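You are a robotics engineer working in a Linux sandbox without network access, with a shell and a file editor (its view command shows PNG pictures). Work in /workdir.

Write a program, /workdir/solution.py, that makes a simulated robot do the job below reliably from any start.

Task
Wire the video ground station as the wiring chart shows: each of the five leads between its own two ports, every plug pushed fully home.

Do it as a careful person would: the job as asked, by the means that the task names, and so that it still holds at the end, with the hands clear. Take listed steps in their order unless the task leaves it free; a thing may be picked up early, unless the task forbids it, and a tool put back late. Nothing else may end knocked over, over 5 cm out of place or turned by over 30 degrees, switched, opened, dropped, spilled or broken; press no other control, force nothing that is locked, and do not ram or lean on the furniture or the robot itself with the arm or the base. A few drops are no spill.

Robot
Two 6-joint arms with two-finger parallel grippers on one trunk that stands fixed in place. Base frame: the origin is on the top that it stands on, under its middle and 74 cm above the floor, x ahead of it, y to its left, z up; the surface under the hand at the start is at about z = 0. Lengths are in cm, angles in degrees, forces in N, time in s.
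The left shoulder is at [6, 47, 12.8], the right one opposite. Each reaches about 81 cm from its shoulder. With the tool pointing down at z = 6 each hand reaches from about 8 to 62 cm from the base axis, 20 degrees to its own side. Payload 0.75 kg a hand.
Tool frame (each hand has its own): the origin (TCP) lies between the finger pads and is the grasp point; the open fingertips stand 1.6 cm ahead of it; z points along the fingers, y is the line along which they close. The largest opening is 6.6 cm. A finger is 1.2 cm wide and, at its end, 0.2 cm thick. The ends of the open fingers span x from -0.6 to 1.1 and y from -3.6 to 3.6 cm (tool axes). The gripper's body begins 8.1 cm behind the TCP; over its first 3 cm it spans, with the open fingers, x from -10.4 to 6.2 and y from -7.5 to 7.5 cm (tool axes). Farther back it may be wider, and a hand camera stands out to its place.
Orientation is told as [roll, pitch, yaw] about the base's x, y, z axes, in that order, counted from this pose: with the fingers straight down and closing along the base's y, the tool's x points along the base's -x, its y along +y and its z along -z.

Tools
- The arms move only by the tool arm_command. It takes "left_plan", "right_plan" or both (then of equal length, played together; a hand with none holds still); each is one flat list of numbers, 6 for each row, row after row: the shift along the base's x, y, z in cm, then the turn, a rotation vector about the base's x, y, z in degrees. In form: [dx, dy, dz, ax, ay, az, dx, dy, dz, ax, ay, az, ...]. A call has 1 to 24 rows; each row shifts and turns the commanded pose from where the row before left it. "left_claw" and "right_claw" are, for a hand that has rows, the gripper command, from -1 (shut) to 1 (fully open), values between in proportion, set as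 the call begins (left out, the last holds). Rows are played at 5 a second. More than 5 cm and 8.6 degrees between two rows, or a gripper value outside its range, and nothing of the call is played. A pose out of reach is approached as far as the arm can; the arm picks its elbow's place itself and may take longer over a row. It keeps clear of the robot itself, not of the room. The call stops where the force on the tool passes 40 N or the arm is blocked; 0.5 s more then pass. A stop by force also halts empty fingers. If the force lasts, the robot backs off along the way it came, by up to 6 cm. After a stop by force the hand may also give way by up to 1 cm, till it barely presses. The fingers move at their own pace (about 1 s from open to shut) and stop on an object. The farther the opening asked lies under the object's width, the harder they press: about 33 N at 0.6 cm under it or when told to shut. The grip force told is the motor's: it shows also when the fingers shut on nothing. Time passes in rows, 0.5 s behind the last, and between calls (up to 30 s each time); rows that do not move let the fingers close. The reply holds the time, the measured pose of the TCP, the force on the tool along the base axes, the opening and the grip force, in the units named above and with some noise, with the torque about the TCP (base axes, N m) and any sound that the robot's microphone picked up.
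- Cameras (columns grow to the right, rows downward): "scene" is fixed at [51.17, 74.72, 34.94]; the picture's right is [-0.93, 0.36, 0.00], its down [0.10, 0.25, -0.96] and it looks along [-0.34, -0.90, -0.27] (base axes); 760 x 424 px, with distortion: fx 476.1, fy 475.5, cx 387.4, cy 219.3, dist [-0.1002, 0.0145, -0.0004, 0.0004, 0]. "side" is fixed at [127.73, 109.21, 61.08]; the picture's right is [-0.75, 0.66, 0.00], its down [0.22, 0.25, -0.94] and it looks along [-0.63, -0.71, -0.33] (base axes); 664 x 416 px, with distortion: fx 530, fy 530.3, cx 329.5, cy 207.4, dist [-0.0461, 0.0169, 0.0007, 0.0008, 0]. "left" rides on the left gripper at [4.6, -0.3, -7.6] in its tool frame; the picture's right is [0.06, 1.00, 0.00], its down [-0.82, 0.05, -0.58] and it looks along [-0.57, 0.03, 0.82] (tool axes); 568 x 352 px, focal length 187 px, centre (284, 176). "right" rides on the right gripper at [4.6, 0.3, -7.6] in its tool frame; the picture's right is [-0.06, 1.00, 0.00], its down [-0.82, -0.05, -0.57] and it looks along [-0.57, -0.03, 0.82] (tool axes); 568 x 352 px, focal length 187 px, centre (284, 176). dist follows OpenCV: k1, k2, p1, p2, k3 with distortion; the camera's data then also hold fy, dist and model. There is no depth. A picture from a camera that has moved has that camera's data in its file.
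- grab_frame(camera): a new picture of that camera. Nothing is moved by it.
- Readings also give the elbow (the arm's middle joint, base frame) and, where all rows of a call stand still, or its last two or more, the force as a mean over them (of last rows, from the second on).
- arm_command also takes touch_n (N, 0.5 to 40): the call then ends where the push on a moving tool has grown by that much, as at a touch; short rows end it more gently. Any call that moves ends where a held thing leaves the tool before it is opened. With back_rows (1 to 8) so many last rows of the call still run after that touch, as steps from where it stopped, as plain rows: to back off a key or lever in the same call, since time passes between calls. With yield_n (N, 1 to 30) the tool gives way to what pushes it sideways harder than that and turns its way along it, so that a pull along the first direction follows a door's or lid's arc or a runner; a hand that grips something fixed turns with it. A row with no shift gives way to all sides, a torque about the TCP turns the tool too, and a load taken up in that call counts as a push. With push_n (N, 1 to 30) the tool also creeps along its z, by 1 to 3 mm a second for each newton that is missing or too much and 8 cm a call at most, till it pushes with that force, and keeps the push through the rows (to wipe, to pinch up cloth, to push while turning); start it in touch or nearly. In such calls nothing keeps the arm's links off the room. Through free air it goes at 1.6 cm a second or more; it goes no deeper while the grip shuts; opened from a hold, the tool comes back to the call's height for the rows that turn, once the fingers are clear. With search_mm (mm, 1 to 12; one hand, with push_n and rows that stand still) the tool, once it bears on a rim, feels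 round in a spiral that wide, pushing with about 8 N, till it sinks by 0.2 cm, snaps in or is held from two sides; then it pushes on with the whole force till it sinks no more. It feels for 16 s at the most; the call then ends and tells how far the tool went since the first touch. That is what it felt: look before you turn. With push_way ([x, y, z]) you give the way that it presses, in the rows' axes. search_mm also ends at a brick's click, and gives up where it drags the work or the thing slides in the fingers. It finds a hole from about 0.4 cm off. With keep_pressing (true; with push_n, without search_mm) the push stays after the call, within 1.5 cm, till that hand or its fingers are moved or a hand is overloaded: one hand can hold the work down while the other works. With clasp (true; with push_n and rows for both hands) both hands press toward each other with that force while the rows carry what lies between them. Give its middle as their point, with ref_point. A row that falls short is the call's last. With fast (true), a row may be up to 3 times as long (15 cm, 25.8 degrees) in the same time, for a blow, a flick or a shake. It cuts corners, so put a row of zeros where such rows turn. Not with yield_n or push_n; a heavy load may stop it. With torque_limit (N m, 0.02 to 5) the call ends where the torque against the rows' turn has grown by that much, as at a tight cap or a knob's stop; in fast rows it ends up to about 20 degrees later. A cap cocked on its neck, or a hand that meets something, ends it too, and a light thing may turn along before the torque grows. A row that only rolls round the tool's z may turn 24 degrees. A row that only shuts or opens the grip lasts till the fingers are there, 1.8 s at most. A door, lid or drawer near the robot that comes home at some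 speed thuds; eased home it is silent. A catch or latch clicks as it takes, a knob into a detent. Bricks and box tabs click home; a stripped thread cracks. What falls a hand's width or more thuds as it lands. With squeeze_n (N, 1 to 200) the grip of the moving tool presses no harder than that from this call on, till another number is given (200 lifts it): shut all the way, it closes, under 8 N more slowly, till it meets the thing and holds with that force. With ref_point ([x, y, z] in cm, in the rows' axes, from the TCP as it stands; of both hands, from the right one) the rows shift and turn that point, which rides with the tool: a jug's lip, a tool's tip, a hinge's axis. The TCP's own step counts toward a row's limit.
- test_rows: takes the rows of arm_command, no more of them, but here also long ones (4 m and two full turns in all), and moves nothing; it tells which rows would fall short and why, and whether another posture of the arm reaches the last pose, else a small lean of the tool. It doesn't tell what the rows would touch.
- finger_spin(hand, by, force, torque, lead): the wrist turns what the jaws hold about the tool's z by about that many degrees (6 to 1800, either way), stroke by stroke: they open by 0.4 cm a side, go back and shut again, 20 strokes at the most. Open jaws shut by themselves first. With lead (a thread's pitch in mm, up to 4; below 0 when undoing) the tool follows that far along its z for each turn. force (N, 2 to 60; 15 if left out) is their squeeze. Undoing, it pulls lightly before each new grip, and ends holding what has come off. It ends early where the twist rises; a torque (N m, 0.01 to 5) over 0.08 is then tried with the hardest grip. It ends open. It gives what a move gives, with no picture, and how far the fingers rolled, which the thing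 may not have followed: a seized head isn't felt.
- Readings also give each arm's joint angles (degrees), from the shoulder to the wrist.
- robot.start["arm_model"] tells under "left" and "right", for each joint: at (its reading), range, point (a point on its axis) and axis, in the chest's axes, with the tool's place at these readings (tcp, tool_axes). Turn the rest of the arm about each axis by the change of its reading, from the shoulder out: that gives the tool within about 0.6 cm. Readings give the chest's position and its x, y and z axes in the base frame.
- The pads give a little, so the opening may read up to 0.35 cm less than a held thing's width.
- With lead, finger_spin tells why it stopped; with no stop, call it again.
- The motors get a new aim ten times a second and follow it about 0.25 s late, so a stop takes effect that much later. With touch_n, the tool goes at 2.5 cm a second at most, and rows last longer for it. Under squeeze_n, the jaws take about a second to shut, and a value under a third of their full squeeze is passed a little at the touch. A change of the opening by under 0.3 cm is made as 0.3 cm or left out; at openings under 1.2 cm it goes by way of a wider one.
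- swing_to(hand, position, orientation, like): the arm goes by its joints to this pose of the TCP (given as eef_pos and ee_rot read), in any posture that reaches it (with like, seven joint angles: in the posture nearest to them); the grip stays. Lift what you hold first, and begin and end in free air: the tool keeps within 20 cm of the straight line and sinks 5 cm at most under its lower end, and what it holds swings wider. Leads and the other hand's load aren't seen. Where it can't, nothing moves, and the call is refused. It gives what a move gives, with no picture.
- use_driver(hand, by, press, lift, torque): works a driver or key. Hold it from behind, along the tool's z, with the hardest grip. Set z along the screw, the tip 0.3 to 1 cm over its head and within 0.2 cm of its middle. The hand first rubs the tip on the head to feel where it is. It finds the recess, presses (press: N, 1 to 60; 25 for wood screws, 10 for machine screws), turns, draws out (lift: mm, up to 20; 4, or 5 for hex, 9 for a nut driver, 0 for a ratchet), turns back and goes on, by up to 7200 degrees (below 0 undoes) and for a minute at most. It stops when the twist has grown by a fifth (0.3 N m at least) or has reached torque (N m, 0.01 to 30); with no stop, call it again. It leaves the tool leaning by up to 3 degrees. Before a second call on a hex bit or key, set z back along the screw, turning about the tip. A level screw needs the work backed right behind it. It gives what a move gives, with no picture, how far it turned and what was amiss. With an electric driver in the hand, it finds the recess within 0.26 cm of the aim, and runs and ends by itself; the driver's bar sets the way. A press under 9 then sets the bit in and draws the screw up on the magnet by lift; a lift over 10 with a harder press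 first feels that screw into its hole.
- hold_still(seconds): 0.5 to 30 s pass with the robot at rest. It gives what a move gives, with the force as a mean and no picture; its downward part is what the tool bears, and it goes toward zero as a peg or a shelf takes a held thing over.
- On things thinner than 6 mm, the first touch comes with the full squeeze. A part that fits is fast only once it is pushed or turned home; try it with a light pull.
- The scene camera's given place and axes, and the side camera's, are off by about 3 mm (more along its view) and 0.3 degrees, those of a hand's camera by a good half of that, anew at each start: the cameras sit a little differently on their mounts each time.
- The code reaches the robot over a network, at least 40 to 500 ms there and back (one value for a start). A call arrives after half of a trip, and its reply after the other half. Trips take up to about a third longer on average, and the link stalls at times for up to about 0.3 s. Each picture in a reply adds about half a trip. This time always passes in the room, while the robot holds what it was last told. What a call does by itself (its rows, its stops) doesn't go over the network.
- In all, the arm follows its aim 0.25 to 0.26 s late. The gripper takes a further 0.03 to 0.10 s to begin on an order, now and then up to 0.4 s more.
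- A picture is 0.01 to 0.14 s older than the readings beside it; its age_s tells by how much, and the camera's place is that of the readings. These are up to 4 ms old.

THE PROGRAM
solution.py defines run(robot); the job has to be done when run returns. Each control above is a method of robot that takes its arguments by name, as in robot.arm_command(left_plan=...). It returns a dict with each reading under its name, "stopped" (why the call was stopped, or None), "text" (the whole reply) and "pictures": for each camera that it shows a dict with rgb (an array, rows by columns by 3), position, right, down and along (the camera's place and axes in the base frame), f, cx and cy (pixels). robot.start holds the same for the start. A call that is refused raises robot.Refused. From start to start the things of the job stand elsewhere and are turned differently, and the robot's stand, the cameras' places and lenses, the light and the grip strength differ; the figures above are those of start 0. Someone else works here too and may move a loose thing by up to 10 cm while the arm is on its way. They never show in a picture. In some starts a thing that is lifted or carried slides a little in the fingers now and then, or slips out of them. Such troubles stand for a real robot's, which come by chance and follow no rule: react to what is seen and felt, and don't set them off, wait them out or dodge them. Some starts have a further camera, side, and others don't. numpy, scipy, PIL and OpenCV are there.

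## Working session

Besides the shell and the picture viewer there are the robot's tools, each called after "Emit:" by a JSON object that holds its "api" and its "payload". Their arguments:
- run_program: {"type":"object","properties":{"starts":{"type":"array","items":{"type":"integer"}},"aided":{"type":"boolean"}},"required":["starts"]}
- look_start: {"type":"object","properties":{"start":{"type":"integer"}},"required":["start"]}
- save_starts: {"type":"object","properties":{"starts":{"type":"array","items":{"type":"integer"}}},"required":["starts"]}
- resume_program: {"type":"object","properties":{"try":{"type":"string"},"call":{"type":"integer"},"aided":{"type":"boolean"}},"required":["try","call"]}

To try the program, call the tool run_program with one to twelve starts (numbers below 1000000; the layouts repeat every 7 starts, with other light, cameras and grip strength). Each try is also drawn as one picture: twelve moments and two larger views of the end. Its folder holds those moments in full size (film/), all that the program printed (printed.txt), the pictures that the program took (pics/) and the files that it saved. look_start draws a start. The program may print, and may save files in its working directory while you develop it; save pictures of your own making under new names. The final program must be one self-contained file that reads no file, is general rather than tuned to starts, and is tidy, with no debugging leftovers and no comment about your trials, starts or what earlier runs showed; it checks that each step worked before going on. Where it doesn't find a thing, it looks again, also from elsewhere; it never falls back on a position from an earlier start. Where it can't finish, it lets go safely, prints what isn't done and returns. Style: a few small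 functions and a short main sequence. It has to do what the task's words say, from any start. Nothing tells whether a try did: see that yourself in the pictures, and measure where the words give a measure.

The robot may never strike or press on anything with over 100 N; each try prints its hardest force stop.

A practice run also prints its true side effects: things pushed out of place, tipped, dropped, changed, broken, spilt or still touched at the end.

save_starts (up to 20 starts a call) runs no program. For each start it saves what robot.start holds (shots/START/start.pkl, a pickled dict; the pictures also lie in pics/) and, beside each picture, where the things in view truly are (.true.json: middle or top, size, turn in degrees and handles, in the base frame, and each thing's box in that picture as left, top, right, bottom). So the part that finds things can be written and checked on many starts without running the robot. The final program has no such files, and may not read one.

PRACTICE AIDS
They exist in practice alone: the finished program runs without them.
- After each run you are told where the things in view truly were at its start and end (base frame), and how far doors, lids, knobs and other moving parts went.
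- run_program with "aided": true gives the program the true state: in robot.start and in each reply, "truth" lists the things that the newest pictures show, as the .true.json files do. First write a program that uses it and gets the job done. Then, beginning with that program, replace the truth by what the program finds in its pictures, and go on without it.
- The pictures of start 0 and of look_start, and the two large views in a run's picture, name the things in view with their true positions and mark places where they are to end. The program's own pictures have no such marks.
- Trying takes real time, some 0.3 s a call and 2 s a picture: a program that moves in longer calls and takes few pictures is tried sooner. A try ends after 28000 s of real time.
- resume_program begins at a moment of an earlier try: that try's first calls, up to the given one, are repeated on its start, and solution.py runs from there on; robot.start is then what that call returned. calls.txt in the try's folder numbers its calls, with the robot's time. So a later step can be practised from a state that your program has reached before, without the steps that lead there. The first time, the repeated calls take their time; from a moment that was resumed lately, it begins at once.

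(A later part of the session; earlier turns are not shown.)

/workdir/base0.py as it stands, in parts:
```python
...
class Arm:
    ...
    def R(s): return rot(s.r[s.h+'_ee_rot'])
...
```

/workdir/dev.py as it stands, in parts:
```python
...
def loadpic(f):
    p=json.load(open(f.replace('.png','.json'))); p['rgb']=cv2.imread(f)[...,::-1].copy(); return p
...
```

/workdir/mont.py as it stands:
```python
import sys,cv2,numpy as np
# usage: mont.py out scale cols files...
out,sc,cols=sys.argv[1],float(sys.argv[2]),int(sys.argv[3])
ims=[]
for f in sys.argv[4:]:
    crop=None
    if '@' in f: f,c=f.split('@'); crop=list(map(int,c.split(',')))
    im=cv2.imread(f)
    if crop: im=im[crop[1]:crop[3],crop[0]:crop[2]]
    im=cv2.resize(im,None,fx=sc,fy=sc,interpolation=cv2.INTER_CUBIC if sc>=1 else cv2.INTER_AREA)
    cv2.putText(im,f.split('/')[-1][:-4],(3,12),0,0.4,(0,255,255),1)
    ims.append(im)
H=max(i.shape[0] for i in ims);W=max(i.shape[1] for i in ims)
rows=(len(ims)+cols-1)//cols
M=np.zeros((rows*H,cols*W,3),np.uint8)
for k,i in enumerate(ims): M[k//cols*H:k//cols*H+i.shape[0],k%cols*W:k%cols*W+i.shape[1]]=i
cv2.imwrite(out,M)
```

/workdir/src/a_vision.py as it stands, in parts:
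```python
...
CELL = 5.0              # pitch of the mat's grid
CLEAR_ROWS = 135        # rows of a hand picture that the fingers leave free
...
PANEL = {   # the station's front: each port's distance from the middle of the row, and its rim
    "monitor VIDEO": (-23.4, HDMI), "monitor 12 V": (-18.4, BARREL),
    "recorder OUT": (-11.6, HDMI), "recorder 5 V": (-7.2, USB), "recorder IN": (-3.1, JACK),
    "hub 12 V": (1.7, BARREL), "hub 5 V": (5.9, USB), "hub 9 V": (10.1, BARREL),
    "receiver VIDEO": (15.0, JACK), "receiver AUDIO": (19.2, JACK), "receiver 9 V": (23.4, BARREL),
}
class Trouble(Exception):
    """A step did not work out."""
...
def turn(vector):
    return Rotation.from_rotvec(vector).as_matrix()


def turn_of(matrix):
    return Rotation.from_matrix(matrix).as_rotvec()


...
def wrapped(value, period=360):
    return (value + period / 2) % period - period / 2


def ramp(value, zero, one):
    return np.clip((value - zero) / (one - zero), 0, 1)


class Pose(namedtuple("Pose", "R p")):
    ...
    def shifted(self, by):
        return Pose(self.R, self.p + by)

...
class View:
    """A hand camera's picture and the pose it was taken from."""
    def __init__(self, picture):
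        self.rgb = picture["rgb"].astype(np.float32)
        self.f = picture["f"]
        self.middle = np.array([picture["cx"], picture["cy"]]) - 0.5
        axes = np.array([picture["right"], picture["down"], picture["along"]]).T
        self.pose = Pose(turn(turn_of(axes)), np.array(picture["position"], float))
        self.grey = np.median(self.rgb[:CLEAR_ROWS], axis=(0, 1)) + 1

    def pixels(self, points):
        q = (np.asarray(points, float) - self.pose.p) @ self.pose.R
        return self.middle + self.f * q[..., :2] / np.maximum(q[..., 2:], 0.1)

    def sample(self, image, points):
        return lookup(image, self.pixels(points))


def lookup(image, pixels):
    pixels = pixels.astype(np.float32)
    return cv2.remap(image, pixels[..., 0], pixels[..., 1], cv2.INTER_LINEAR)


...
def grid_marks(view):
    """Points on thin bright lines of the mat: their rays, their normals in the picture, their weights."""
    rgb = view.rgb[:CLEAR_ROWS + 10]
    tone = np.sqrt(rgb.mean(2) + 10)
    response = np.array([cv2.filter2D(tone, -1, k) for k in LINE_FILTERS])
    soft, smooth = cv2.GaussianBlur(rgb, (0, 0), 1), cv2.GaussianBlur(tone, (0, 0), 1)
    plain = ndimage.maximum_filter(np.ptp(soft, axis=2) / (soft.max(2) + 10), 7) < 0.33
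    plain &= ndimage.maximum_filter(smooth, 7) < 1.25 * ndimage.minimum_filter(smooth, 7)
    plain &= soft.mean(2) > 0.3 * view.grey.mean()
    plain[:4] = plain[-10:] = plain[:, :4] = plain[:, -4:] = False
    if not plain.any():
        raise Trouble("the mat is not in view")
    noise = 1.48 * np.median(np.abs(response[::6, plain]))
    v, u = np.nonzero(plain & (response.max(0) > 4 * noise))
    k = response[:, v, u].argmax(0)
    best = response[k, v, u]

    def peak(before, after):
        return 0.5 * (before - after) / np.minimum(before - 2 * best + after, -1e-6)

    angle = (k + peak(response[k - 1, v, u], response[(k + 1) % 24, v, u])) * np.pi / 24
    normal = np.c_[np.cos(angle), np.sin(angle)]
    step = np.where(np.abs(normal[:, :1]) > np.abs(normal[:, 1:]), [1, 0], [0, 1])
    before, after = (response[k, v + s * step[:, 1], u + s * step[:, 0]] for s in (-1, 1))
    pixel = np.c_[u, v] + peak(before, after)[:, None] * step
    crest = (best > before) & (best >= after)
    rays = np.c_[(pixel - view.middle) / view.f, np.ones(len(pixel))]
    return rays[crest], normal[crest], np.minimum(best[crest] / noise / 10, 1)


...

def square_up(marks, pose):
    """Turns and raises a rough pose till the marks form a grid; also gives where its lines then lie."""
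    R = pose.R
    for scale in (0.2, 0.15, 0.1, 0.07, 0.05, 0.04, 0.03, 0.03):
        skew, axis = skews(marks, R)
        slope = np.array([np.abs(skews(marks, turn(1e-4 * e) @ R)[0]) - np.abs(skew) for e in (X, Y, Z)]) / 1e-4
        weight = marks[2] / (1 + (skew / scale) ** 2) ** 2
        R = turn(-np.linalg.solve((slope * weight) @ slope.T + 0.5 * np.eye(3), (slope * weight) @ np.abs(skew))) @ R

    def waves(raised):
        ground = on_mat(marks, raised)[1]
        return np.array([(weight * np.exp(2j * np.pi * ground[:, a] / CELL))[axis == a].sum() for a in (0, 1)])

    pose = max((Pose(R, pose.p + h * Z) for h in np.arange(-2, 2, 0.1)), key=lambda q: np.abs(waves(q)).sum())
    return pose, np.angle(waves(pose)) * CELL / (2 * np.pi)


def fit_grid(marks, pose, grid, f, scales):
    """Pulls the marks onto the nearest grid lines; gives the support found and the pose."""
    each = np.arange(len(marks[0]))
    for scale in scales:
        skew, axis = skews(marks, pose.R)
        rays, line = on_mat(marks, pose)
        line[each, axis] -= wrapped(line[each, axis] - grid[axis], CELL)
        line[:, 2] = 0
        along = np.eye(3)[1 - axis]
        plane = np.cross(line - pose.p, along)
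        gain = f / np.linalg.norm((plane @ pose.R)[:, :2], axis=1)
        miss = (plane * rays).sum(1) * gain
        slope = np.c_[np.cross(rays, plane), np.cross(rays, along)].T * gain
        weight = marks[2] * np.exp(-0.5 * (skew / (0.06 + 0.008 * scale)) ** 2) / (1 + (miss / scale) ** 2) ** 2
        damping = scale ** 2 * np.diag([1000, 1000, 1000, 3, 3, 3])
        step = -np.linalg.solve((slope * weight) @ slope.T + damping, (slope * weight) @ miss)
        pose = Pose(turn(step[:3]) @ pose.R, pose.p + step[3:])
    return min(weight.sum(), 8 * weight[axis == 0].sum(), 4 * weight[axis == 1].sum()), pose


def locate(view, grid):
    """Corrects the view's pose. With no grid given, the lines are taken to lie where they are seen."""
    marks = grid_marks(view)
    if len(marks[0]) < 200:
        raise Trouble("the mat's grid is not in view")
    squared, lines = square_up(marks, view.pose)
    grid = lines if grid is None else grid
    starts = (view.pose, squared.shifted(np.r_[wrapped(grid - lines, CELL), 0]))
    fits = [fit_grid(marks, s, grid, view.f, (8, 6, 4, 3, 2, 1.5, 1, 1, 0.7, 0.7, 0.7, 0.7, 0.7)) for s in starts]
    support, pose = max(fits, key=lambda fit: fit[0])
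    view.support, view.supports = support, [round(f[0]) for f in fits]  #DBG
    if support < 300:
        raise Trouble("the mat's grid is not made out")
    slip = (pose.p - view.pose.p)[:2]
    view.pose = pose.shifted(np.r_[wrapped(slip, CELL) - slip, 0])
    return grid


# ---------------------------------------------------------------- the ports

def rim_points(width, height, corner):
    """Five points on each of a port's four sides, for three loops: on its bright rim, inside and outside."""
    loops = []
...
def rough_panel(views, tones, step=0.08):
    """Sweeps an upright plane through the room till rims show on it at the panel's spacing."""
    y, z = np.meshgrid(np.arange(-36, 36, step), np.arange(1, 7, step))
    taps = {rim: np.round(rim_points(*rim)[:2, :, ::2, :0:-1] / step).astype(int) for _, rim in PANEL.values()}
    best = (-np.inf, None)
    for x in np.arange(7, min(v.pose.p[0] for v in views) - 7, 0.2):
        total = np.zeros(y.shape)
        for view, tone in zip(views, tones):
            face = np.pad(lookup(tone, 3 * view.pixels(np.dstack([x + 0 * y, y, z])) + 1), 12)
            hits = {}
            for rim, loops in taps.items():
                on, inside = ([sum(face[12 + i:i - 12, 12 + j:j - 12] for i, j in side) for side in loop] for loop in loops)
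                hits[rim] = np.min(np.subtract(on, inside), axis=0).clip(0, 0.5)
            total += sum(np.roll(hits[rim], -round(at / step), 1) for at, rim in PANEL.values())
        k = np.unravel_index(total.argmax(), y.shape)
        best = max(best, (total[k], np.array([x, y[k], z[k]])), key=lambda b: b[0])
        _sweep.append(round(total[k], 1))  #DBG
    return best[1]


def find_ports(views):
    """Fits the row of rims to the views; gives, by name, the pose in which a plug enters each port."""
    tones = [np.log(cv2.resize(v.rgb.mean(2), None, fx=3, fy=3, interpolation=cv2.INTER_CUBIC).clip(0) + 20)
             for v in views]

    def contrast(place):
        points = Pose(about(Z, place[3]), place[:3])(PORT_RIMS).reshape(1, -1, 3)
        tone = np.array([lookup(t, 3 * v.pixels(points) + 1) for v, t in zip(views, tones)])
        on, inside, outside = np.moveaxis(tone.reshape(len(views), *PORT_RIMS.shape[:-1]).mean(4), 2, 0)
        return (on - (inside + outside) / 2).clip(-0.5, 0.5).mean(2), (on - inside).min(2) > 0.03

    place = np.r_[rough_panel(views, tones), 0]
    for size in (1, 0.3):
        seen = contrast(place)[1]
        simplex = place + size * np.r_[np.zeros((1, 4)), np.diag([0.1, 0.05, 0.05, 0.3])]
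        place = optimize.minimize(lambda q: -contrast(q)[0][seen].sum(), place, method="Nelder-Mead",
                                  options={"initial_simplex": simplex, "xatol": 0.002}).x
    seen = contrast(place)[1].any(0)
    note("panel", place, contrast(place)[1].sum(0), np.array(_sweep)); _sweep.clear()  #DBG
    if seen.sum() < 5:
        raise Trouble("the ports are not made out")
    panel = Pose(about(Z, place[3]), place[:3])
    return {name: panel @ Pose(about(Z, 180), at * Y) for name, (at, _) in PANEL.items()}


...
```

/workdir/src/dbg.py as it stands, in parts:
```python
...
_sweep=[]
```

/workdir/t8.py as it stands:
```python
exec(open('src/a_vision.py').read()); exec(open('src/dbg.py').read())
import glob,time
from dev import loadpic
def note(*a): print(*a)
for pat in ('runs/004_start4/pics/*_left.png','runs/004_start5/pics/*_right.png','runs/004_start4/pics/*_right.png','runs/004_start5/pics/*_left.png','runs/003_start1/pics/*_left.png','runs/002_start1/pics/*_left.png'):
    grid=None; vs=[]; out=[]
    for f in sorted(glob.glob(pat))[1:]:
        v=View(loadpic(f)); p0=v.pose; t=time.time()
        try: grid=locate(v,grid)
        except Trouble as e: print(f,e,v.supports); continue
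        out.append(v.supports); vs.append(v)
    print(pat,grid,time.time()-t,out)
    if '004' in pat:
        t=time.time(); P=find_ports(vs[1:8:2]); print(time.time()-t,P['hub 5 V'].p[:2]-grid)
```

View /workdir/v/a.png

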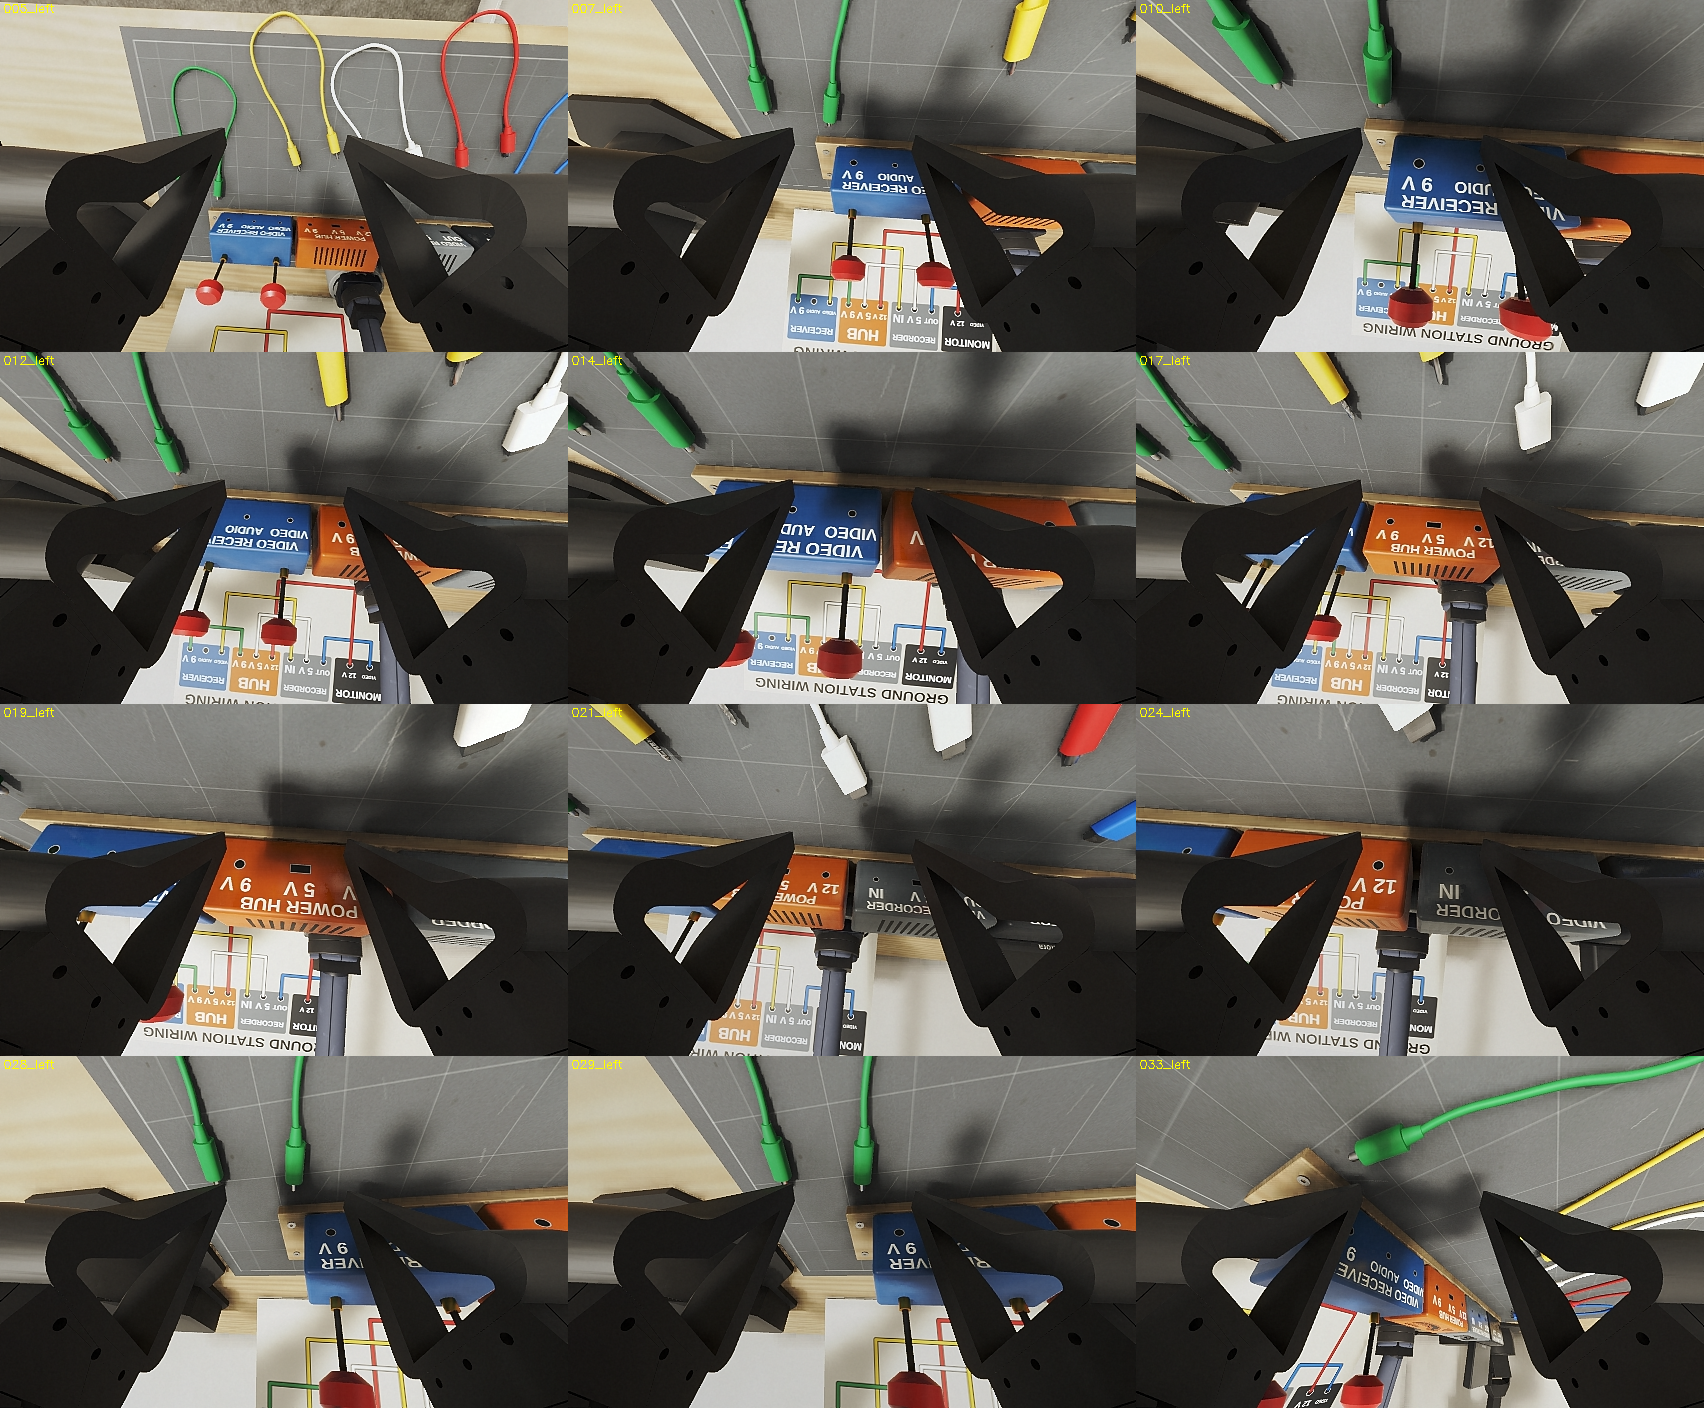

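```bash
cd /workdir && python - <<'EOF'
s=open('src/a_vision.py').read()
a=s.index('def square_up'); b=s.index('def fit_grid')
s=s[:a]+s[b:]
a=s.index('def locate'); b=s.index('# ---------------------------------------------------------------- the ports')
s=s[:a]+'''def locate(view, grid):
    """Corrects the view's pose. With no grid given, the lines are taken to lie where they are seen."""
    marks = grid_marks(view)
    if len(marks[0]) < 200:
        raise Trouble("the mat's grid is not in view")
    doubt, count = ([0.05] * 3 + [2, 2, 0.8], 120) if grid is None else ([0.04] * 3 + [0.6] * 3, 24)
    lines = np.zeros(2) if grid is None else grid
    starts = [Pose(turn(e[:3]) @ view.pose.R, view.pose.p + e[3:])
              for e in np.r_[np.zeros((1, 6)), np.random.default_rng(0).normal(size=(count, 6)) * doubt]]
    few = [part[::len(part) // 600 + 1] for part in marks]
    fits = [fit_grid(few, start, lines, view.f, (12, 10, 8, 6, 4, 3, 2, 1.5, 1)) for start in starts]
    support, pose = fit_grid(marks, max(fits, key=lambda fit: fit[0])[1], lines, view.f, (1.5, 1, 1) + (0.7,) * 5)
    view.support, view.supports = support, (round(support), round(marks[2].sum()), sum(f[0] > 0.9 * max(g[0] for g in fits) for f in fits))  #DBG
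    if support < 300:
        raise Trouble("the mat's grid is not made out")
    slip = (pose.p - view.pose.p)[:2]
    kept = 0 * slip if grid is None else wrapped(slip, CELL)
    view.pose = pose.shifted(np.r_[kept - slip, 0])
    return lines + kept - slip


'''+s[b:]
s=s.replace('''    plain = ndimage.maximum_filter(np.ptp(soft, axis=2) / (soft.max(2) + 10), 7) < 0.33
    plain &= ndimage.maximum_filter(smooth, 7) < 1.25 * ndimage.minimum_filter(smooth, 7)
    plain &= soft.mean(2) > 0.3 * view.grey.mean()
''','''    soft /= view.grey
    plain = ndimage.maximum_filter(np.ptp(soft, axis=2) / (soft.max(2) + 0.1), 7) < 0.2
    plain &= ndimage.maximum_filter(smooth, 7) < 1.25 * ndimage.minimum_filter(smooth, 7)
    plain &= soft.mean(2) > 0.3
''')
s=s.replace("self.grey = np.median(self.rgb[:CLEAR_ROWS], axis=(0, 1)) + 1","self.grey = np.median(self.rgb[:CLEAR_ROWS, 140:-140], axis=(0, 1)) + 1")
open('src/a_vision.py','w').write(s)
t=open('t8.py').read().replace("print(pat,grid,","print(pat,grid%5,").replace("-grid)","-grid%5)")
open('t8.py','w').write(t)
s=open('src/a_vision.py').read().replace(", np.array(_sweep)); _sweep.clear()",", max(_sweep)); _sweep.clear()")
open('src/a_vision.py','w').write(s)
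EOF
time python t8.py
```

```text
runs/004_start4/pics/*_left.png [0.57 2.47] 0.19297575950622559 [(1138, 4123, np.int64(27)), (1298, 2823, np.int64(3)), (907, 1796, np.int64(3)), (1472, 2988, np.int64(8)), (1146, 2122, np.int64(3)), (1613, 3142, np.int64(7)), (1235, 2406, np.int64(5)), (1681, 3339, np.int64(8)), (1191, 2241, np.int64(2)), (1200, 2184, np.int64(3)), (1191, 2144, np.int64(5)), (1220, 1906, np.int64(18)), (1405, 2098, np.int64(15)), (1215, 2231, np.int64(11)), (880, 1898, np.int64(12)), (1232, 2632, np.int64(11)), (1081, 2174, np.int64(10)), (990, 1987, np.int64(11))]
panel [12.43  5.66  1.34  0.12] [0 0 0 1 3 1 0 1 2 3 0] 5.2
1.422255039215088 [11.85  9.08]
runs/004_start5/pics/*_right.png [1.63 1.93] 0.18430185317993164 [(1447, 2557, np.int64(18)), (1498, 2120, np.int64(17)), (1246, 1743, np.int64(7)), (1560, 2236, np.int64(13)), (1074, 1522, np.int64(6)), (1553, 2294, np.int64(10)), (923, 1477, np.int64(9)), (1460, 2318, np.int64(13)), (971, 1585, np.int64(7)), (1194, 1528, np.int64(17)), (745, 1137, np.int64(9)), (837, 1562, np.int64(2)), (1242, 1702, np.int64(12)), (1062, 1629, np.int64(3)), (874, 1607, np.int64(3))]
panel [13.63 -0.59  3.59 -0.02] [2 3 2 1 3 2 2 3 4 3 2] 11.1
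1.5408935546875 [12.    3.37]Traceback (most recent call last):
  File "/workdir/t8.py", line 9, in <module>
    try: grid=locate(v,grid)
              ~~~~~~^^^^^^^^
  File "<string>", line 198, in locate
Trouble: the mat's grid is not in view

During handling of the above exception, another exception occurred:

Traceback (most recent call last):
  File "/workdir/t8.py", line 10, in <module>
    except Trouble as e: print(f,e,v.supports); continue
                                   ^^^^^^^^^^
AttributeError: 'View' object has no attribute 'supports'

real	0m11.415s
user	0m11.092s
sys	0m0.286s
```

```bash
cd /workdir && cat > t9.py <<'EOF'
exec(open('src/a_vision.py').read()); exec(open('src/dbg.py').read())
import glob,time,sys
from dev import loadpic
def draw(v,grid):
    im=cv2.resize(v.rgb.astype(np.uint8),None,fx=1,fy=1)
    m=grid_marks(v); px=m[0][:,:2]*v.f+v.middle
    for u,w in px: im[int(round(w)),int(round(u))]=(255,0,255)
    for a in range(-10,11):
        for b in range(-10,11):
            p=np.array([grid[0]+5*a,grid[1]+5*b,0]); q=(p-v.pose.p)@v.pose.R
            if q[2]>2 and 12<p[0]<42: cv2.circle(im,tuple(np.round(v.pixels(p)).astype(int).clip(-999,999)),2,(0,255,0),1)
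    return im[:200,:,::-1]
ims=[]
for pat in ('runs/004_start4/pics/*_left.png',):
    grid=None
    for f in sorted(glob.glob(pat))[1:10]:
        v=View(loadpic(f)); p0=v.pose
        grid=locate(v,grid)
        print(f,grid,v.supports,np.degrees(turn_of(v.pose.R@p0.R.T)),v.pose.p-p0.p,v.grey)
        ims.append(draw(v,grid))
cv2.imwrite('v/a.png',np.vstack([np.hstack(ims[i:i+3]) for i in (0,3,6)]))
EOF
rm -f v/a.png; python t9.py; python mont.py v/b.png 1 3 $(ls runs/004_start4/pics/*_right.png | sed -n 2,4p)
```

```text
runs/004_start4/pics/005_left.png [0.57 2.47] (1138, 4123, np.int64(27)) [ 2.68 -3.17 -0.53] [0.   0.   0.62] [142. 141. 135.]
runs/004_start4/pics/007_left.png [0.57 2.47] (1298, 2823, np.int64(3)) [ 3.35 -2.01 -2.56] [0.33 0.29 0.26] [130. 132. 125.]
runs/004_start4/pics/010_left.png [0.57 2.47] (907, 1796, np.int64(3)) [ 3.   -1.6  -3.42] [0.34 0.43 0.14] [ 93. 101.  88.]
runs/004_start4/pics/012_left.png [0.57 2.47] (1472, 2988, np.int64(8)) [ 3.08 -2.36 -2.51] [0.29 0.27 0.17] [125. 125. 117.]
runs/004_start4/pics/014_left.png [0.57 2.47] (1146, 2122, np.int64(3)) [ 2.88 -2.14 -3.08] [0.27 0.37 0.06] [110. 108. 100.]
runs/004_start4/pics/017_left.png [0.57 7.47] (1613, 3142, np.int64(7)) [ 2.96 -2.77 -2.11] [0.18 0.23 0.16] [130. 130. 124.]
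runs/004_start4/pics/019_left.png [0.57 7.47] (1235, 2406, np.int64(5)) [ 2.8  -2.67 -2.71] [0.19 0.34 0.02] [121. 118. 109.]
runs/004_start4/pics/021_left.png [5.57 7.47] (1681, 3339, np.int64(8)) [ 2.88 -3.18 -1.4 ] [0.05 0.23 0.1 ] [125. 125. 119.]
runs/004_start4/pics/024_left.png [5.57 7.47] (1191, 2241, np.int64(2)) [ 2.75 -2.98 -2.03] [ 0.11  0.3  -0.04] [111. 107.  99.]
```

View /workdir/v/a.png

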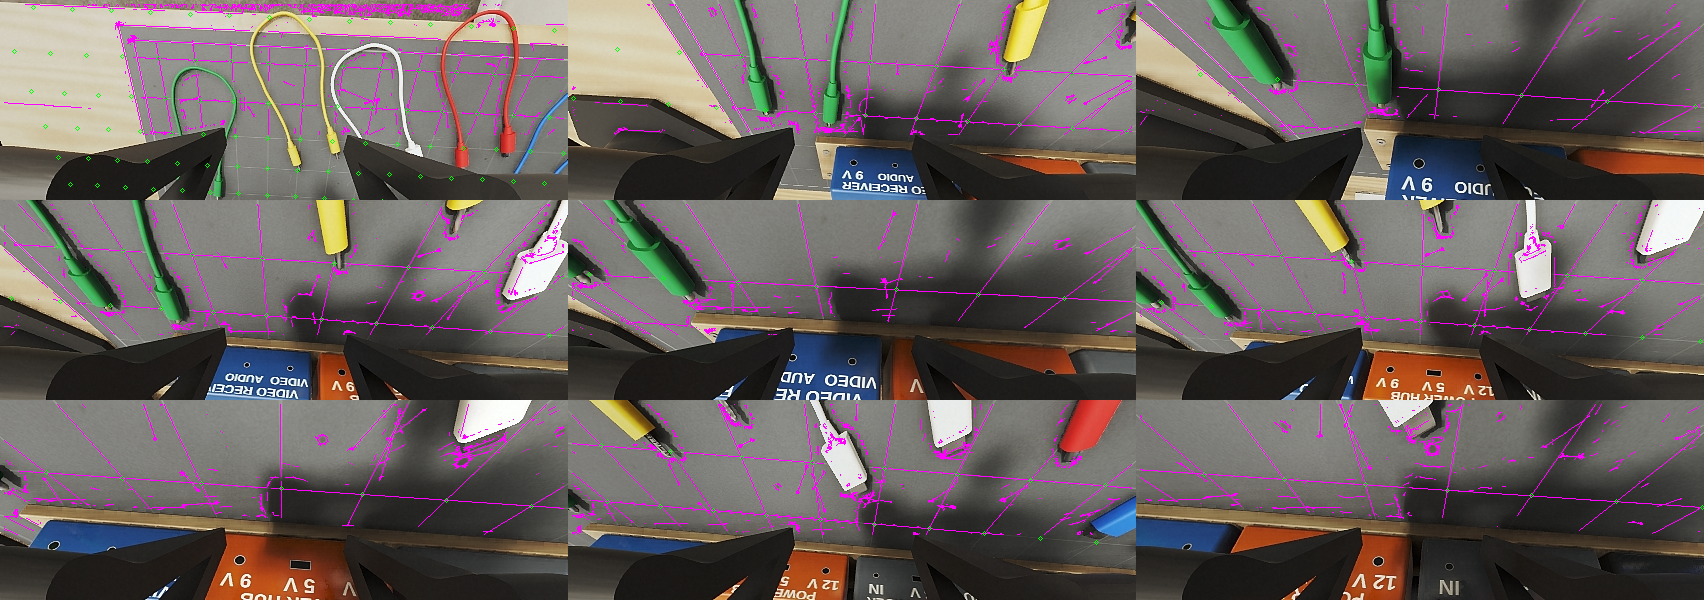

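View /workdir/v/b.png

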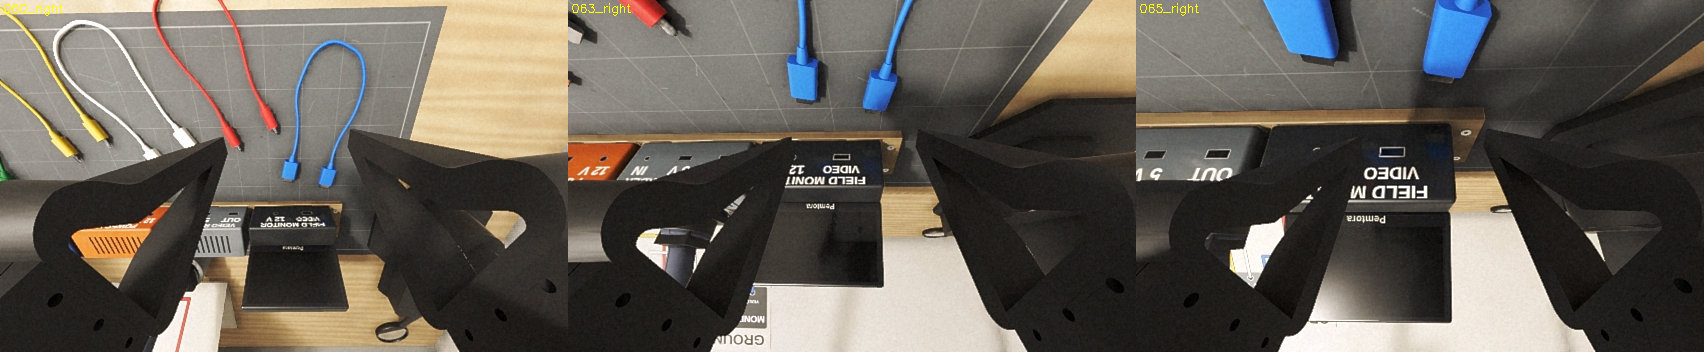

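```bash
cd /workdir && python - <<'EOF'
s=open('src/a_vision.py').read()
s=s.replace("self.grey = np.median(self.rgb[:CLEAR_ROWS, 140:-140], axis=(0, 1)) + 1",
"""top = cv2.blur(self.rgb[:CLEAR_ROWS], (5, 5)).reshape(-1, 3)
        colour = np.ptp(top, axis=1) / (top.max(1) + 10)
        self.grey = np.median(top[colour <= max(0.2, np.quantile(colour, 0.2))], axis=0) + 1""")
s=s.replace("(soft.max(2) + 0.1), 7) < 0.2","(soft.max(2) + 0.1), 7) < 0.27")
s=s.replace("- 7, 0.2):","- 7, 0.1):")
s=s.replace("hits[rim] = np.min(np.subtract(on, inside), axis=0).clip(0, 0.5)","hits[rim] = cv2.dilate(np.min(np.subtract(on, inside), axis=0).clip(0, 0.5), None)")
s=s.replace("    return lines + kept - slip\n","    return wrapped(-slip, CELL) if grid is None else grid\n")
s=s.replace(", max(_sweep)); _sweep.clear()",", np.array(_sweep)[40:80]); _sweep.clear()")
open('src/a_vision.py','w').write(s)
t=open('t8.py').read().replace("print(f,e,v.supports)","print(f,e)").replace("v.supports)","v.supports[:2])")
open('t8.py','w').write(t)
EOF
time python t8.py
```

```text
runs/004_start4/pics/*_left.png [0.56 2.47] 0.18848800659179688 [(1153, 4331), (1300, 2966), (909, 1932), (1478, 3031), (1149, 2176), (1620, 3185), (1237, 2480), (1683, 3369), (1191, 2293), (1205, 2263), (1195, 2225), (1223, 1931), (1410, 2133), (1215, 2237), (882, 1927), (1233, 2655), (1086, 2187), (991, 2003)]
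panel [12.54  1.56  1.4   0.25] [0 0 0 0 1 0 1 0 1 2 1] [4.1 3.8 3.9 4.2 3.9 4.6 4.1 4.  4.1 5.1 5.4 5.7 5.8 5.7 6.9 7.1 6.5 6.3 6.4 6.2 6.  5.9 5.7 5.6 5.5 5.6 5.3 5.3 5.3 5.5 5.1 5.1 5.2 4.9 5.1 4.8 4.6 4.5 4.6 4.3]
3.062577962875366 [11.95  4.98]
runs/004_start5/pics/*_right.png [1.64 1.93] 0.17030882835388184 [(1498, 2740), (1501, 2139), (1247, 1746), (1560, 2237), (1074, 1558), (1554, 2314), (923, 1491), (1460, 2331), (962, 1522), (1205, 1590), (792, 1223), (836, 1777), (1254, 1721), (1063, 1640), (874, 1609)]
panel [13.63 -0.59  3.59 -0.02] [2 3 2 1 3 2 2 3 4 3 2] [ 4.5  5.2  5.2  5.2  5.5  5.8  5.1  4.9  5.   4.9  4.9  5.1  4.8  4.7  4.6  4.7  4.7  4.7  4.7  4.6  4.7  5.4  6.3  7.6  8.4  9.8 12.9 12.7  8.7  7.7  7.5  7.3  7.9  7.3  7.   7.   6.5  6.5  6.5  6.6]
2.9294402599334717 [12.    3.38]
runs/004_start4/pics/*_right.png [0.6  1.76] 0.18425726890563965 [(1275, 2599), (1251, 1748), (889, 1350), (1417, 2015), (809, 1320), (1406, 2120), (910, 1454), (1529, 2406), (979, 1527), (989, 1381), (989, 1346), (782, 1195), (1191, 1906), (1106, 1712), (797, 1454)]
panel [12.61 -0.78  3.61 -0.02] [3 1 1 3 3 3 2 2 2 1 1] [ 4.7  4.7  4.8  5.2  4.8  5.3  5.2  5.1  5.3  5.3  5.6  6.2  7.   7.7  8.6 11.  11.5 10.9  8.6  8.   7.7  7.5  7.5  7.2  7.3  7.2  7.   7.4  7.2  6.8  6.9  6.7  6.5  6.4  6.1  5.9  6.1  5.8  5.9  5.8]
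2.808281660079956 [12.01  3.36]
runs/004_start5/pics/*_left.png [0.48 2.23] 0.1904888153076172 [(1333, 3168), (1268, 2477), (1065, 1714), (1432, 2578), (1105, 1890), (1735, 2994), (1000, 1659), (1671, 2851), (992, 1646), (1004, 1989), (1167, 1868), (1257, 1655), (1571, 2153), (1363, 2117), (1215, 1873), (1099, 2040), (1094, 1971), (755, 1330)]
panel [12.48 -0.31  3.6  -0.01] [1 1 2 1 3 3 2 2 2 3 3] [ 4.3  4.   3.8  3.7  3.8  4.   4.1  4.4  4.3  5.   5.2  5.6  5.6  7.9 10.6 11.6  9.7  7.2  7.   6.8  6.5  6.   5.9  5.8  6.   5.4  5.6  5.4  5.2  5.1  4.8  4.4  4.4  4.4  4.3  4.1  3.9  3.7  4.1  4.1]
3.032726764678955 [12.    3.36]
runs/003_start1/pics/*_left.png [1.17 2.49] 0.19696474075317383 [(1296, 1935), (1166, 1540), (917, 1203), (908, 1229), (929, 1268), (1258, 1690), (1186, 1683), (994, 1432), (998, 1536), (1103, 1719)]
runs/002_start1/pics/*_left.png [1.36 2.86] 0.18833541870117188 [(1515, 2781), (1476, 2303), (1040, 1383), (929, 1790), (776, 1353)]
real	0m31.021s
user	0m30.791s
sys	0m0.252s
```

```bash
cd /workdir && cat > t10.py <<'EOF'
exec(open('src/a_vision.py').read()); exec(open('src/dbg.py').read())
import glob,time,sys
from dev import loadpic
ims=[]
for pat in ('runs/004_start4/pics/*_left.png','runs/004_start4/pics/*_right.png'):
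    grid=None
    for f in sorted(glob.glob(pat))[1:10]:
        v=View(loadpic(f)); grid=locate(v,grid)
        if v.pose.p[2]>17.5 and v.pose.p[2]<0: continue
        z,y=np.meshgrid(np.arange(6,0,-0.06),np.arange(-30,30,0.04),indexing='ij')
        ims.append(v.sample(v.rgb,np.dstack([0*y+grid[0]+12,y+grid[1]-2,z]))[...,::-1])
cv2.imwrite('v/a.png',np.vstack([ims[i] for i in (1,3,5,7,10,12,14,16)]))
EOF
rm -f v/a.png; python t10.py
```

```text
[ WARN:0@4.912] global loadsave.cpp:1063 imwrite_ Unsupported depth image for selected encoder is fallbacked to CV_8U.
```

View /workdir/v/a.png

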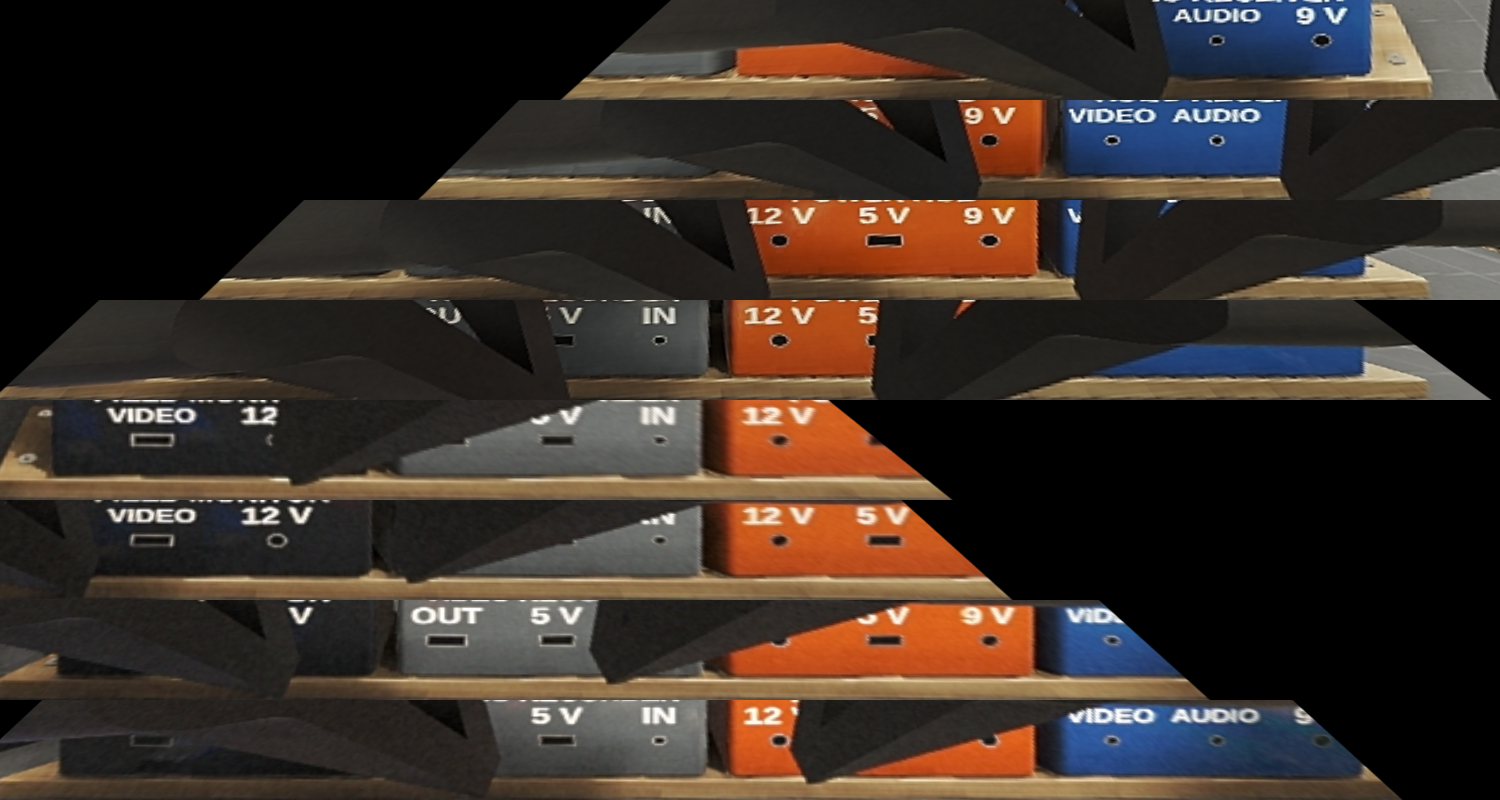

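```bash
cd /workdir && cat > t11.py <<'EOF'
exec(open('src/a_vision.py').read()); exec(open('src/dbg.py').read())
import glob,time,sys,pickle,os
from dev import loadpic
def rough(views, tones, lo,hi,dil,grow,step=0.08):
    y, z = np.meshgrid(np.arange(-36, 36, step), np.arange(1, 7, step))
    taps = {rim: np.round(rim_points(*rim)[:3, :, ::2, :0:-1] / step).astype(int) for _, rim in PANEL.values()}
    out=[]
    for x in np.arange(10, 16, 0.1):
        total = np.zeros(y.shape)
        for view, tone in zip(views, tones):
            face = np.pad(lookup(tone, 3 * view.pixels(np.dstack([x + 0 * y, y, z])) + 1), 14)
            hits = {}
            for rim, loops in taps.items():
                on, inside,outside = (np.array([sum(face[14 + i:i - 14, 14 + j:j - 14] for i, j in side)/3 for side in loop]) for loop in loops)
                h=on.min(0)-inside.mean(0) if grow==0 else on.min(0)-inside.mean(0)-0.5*np.ptp(outside,axis=0)
                hits[rim] = ramp(h,lo,hi)
                if dil: hits[rim]=cv2.dilate(hits[rim],None)
            total += sum(np.roll(hits[rim], -round(at / step), 1) for at, rim in PANEL.values())
        out.append(total)
    out=np.array(out); k=np.unravel_index(out.argmax(),out.shape); top=out.max()
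    out[max(0,k[0]-8):k[0]+9,max(0,k[1]-8):k[1]+9,k[2]-8:k[2]+9]=0
    return np.array([10+.1*k[0],y[k[1:]],z[k[1:]],top,out.max()])
for pat in ('runs/004_start4/pics/*_left.png','runs/004_start5/pics/*_right.png','runs/004_start4/pics/*_right.png','runs/004_start5/pics/*_left.png'):
    grid=None; vs=[]
    for f in sorted(glob.glob(pat))[1:9]:
        v=View(loadpic(f)); grid=locate(v,grid); vs.append(v)
    views=vs[1:8:2]
    tones = [np.log(cv2.resize(v.rgb.mean(2), None, fx=3, fy=3, interpolation=cv2.INTER_CUBIC).clip(0) + 20) for v in views]
    print(pat)
    for a in ((0,.3,1,0),(0.1,.4,1,0),(0,.3,1,1),(0.1,.4,1,1),(0,.3,0,1)): print(a,rough(views,tones,*a))
EOF
time python t11.py
```

```text
runs/004_start4/pics/*_left.png
(0, 0.3, 1, 0) [12.4  -0.08  3.48 12.17  9.76]
(0.1, 0.4, 1, 0) [12.5  -0.16  3.48 11.31  7.55]
(0, 0.3, 1, 1) [12.5  -0.16  3.48 11.14  6.92]
(0.1, 0.4, 1, 1) [12.5  -0.16  3.48 11.    6.46]
(0, 0.3, 0, 1) [12.5  -0.08  3.56 11.    4.46]
runs/004_start5/pics/*_right.png
(0, 0.3, 1, 0) [13.6  -0.56  3.56 22.63 10.65]
(0.1, 0.4, 1, 0) [13.6  -0.56  3.48 18.75  7.07]
(0, 0.3, 1, 1) [13.6  -0.56  3.48 20.34  8.34]
(0.1, 0.4, 1, 1) [13.7  -0.64  3.56 16.49  6.48]
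(0, 0.3, 0, 1) [13.6  -0.56  3.56 16.62  5.15]
runs/004_start4/pics/*_right.png
(0, 0.3, 1, 0) [12.6  -0.8   3.64 23.02 12.57]
(0.1, 0.4, 1, 0) [12.6  -0.8   3.64 21.47  9.62]
(0, 0.3, 1, 1) [12.6  -0.8   3.56 20.65  9.32]
(0.1, 0.4, 1, 1) [12.6  -0.8   3.56 19.33  8.3 ]
(0, 0.3, 0, 1) [12.6  -0.8   3.64 20.26  6.76]
runs/004_start5/pics/*_left.png
(0, 0.3, 1, 0) [12.5  -0.32  3.64 23.23 10.06]
(0.1, 0.4, 1, 0) [12.5  -0.32  3.56 21.71  7.8 ]
(0, 0.3, 1, 1) [12.5  -0.32  3.56 21.29  7.86]
(0.1, 0.4, 1, 1) [12.5  -0.32  3.56 19.82  7.  ]
(0, 0.3, 0, 1) [12.5  -0.32  3.56 20.29  6.23]
real	0m51.444s
user	0m48.051s
sys	0m0.459s
```

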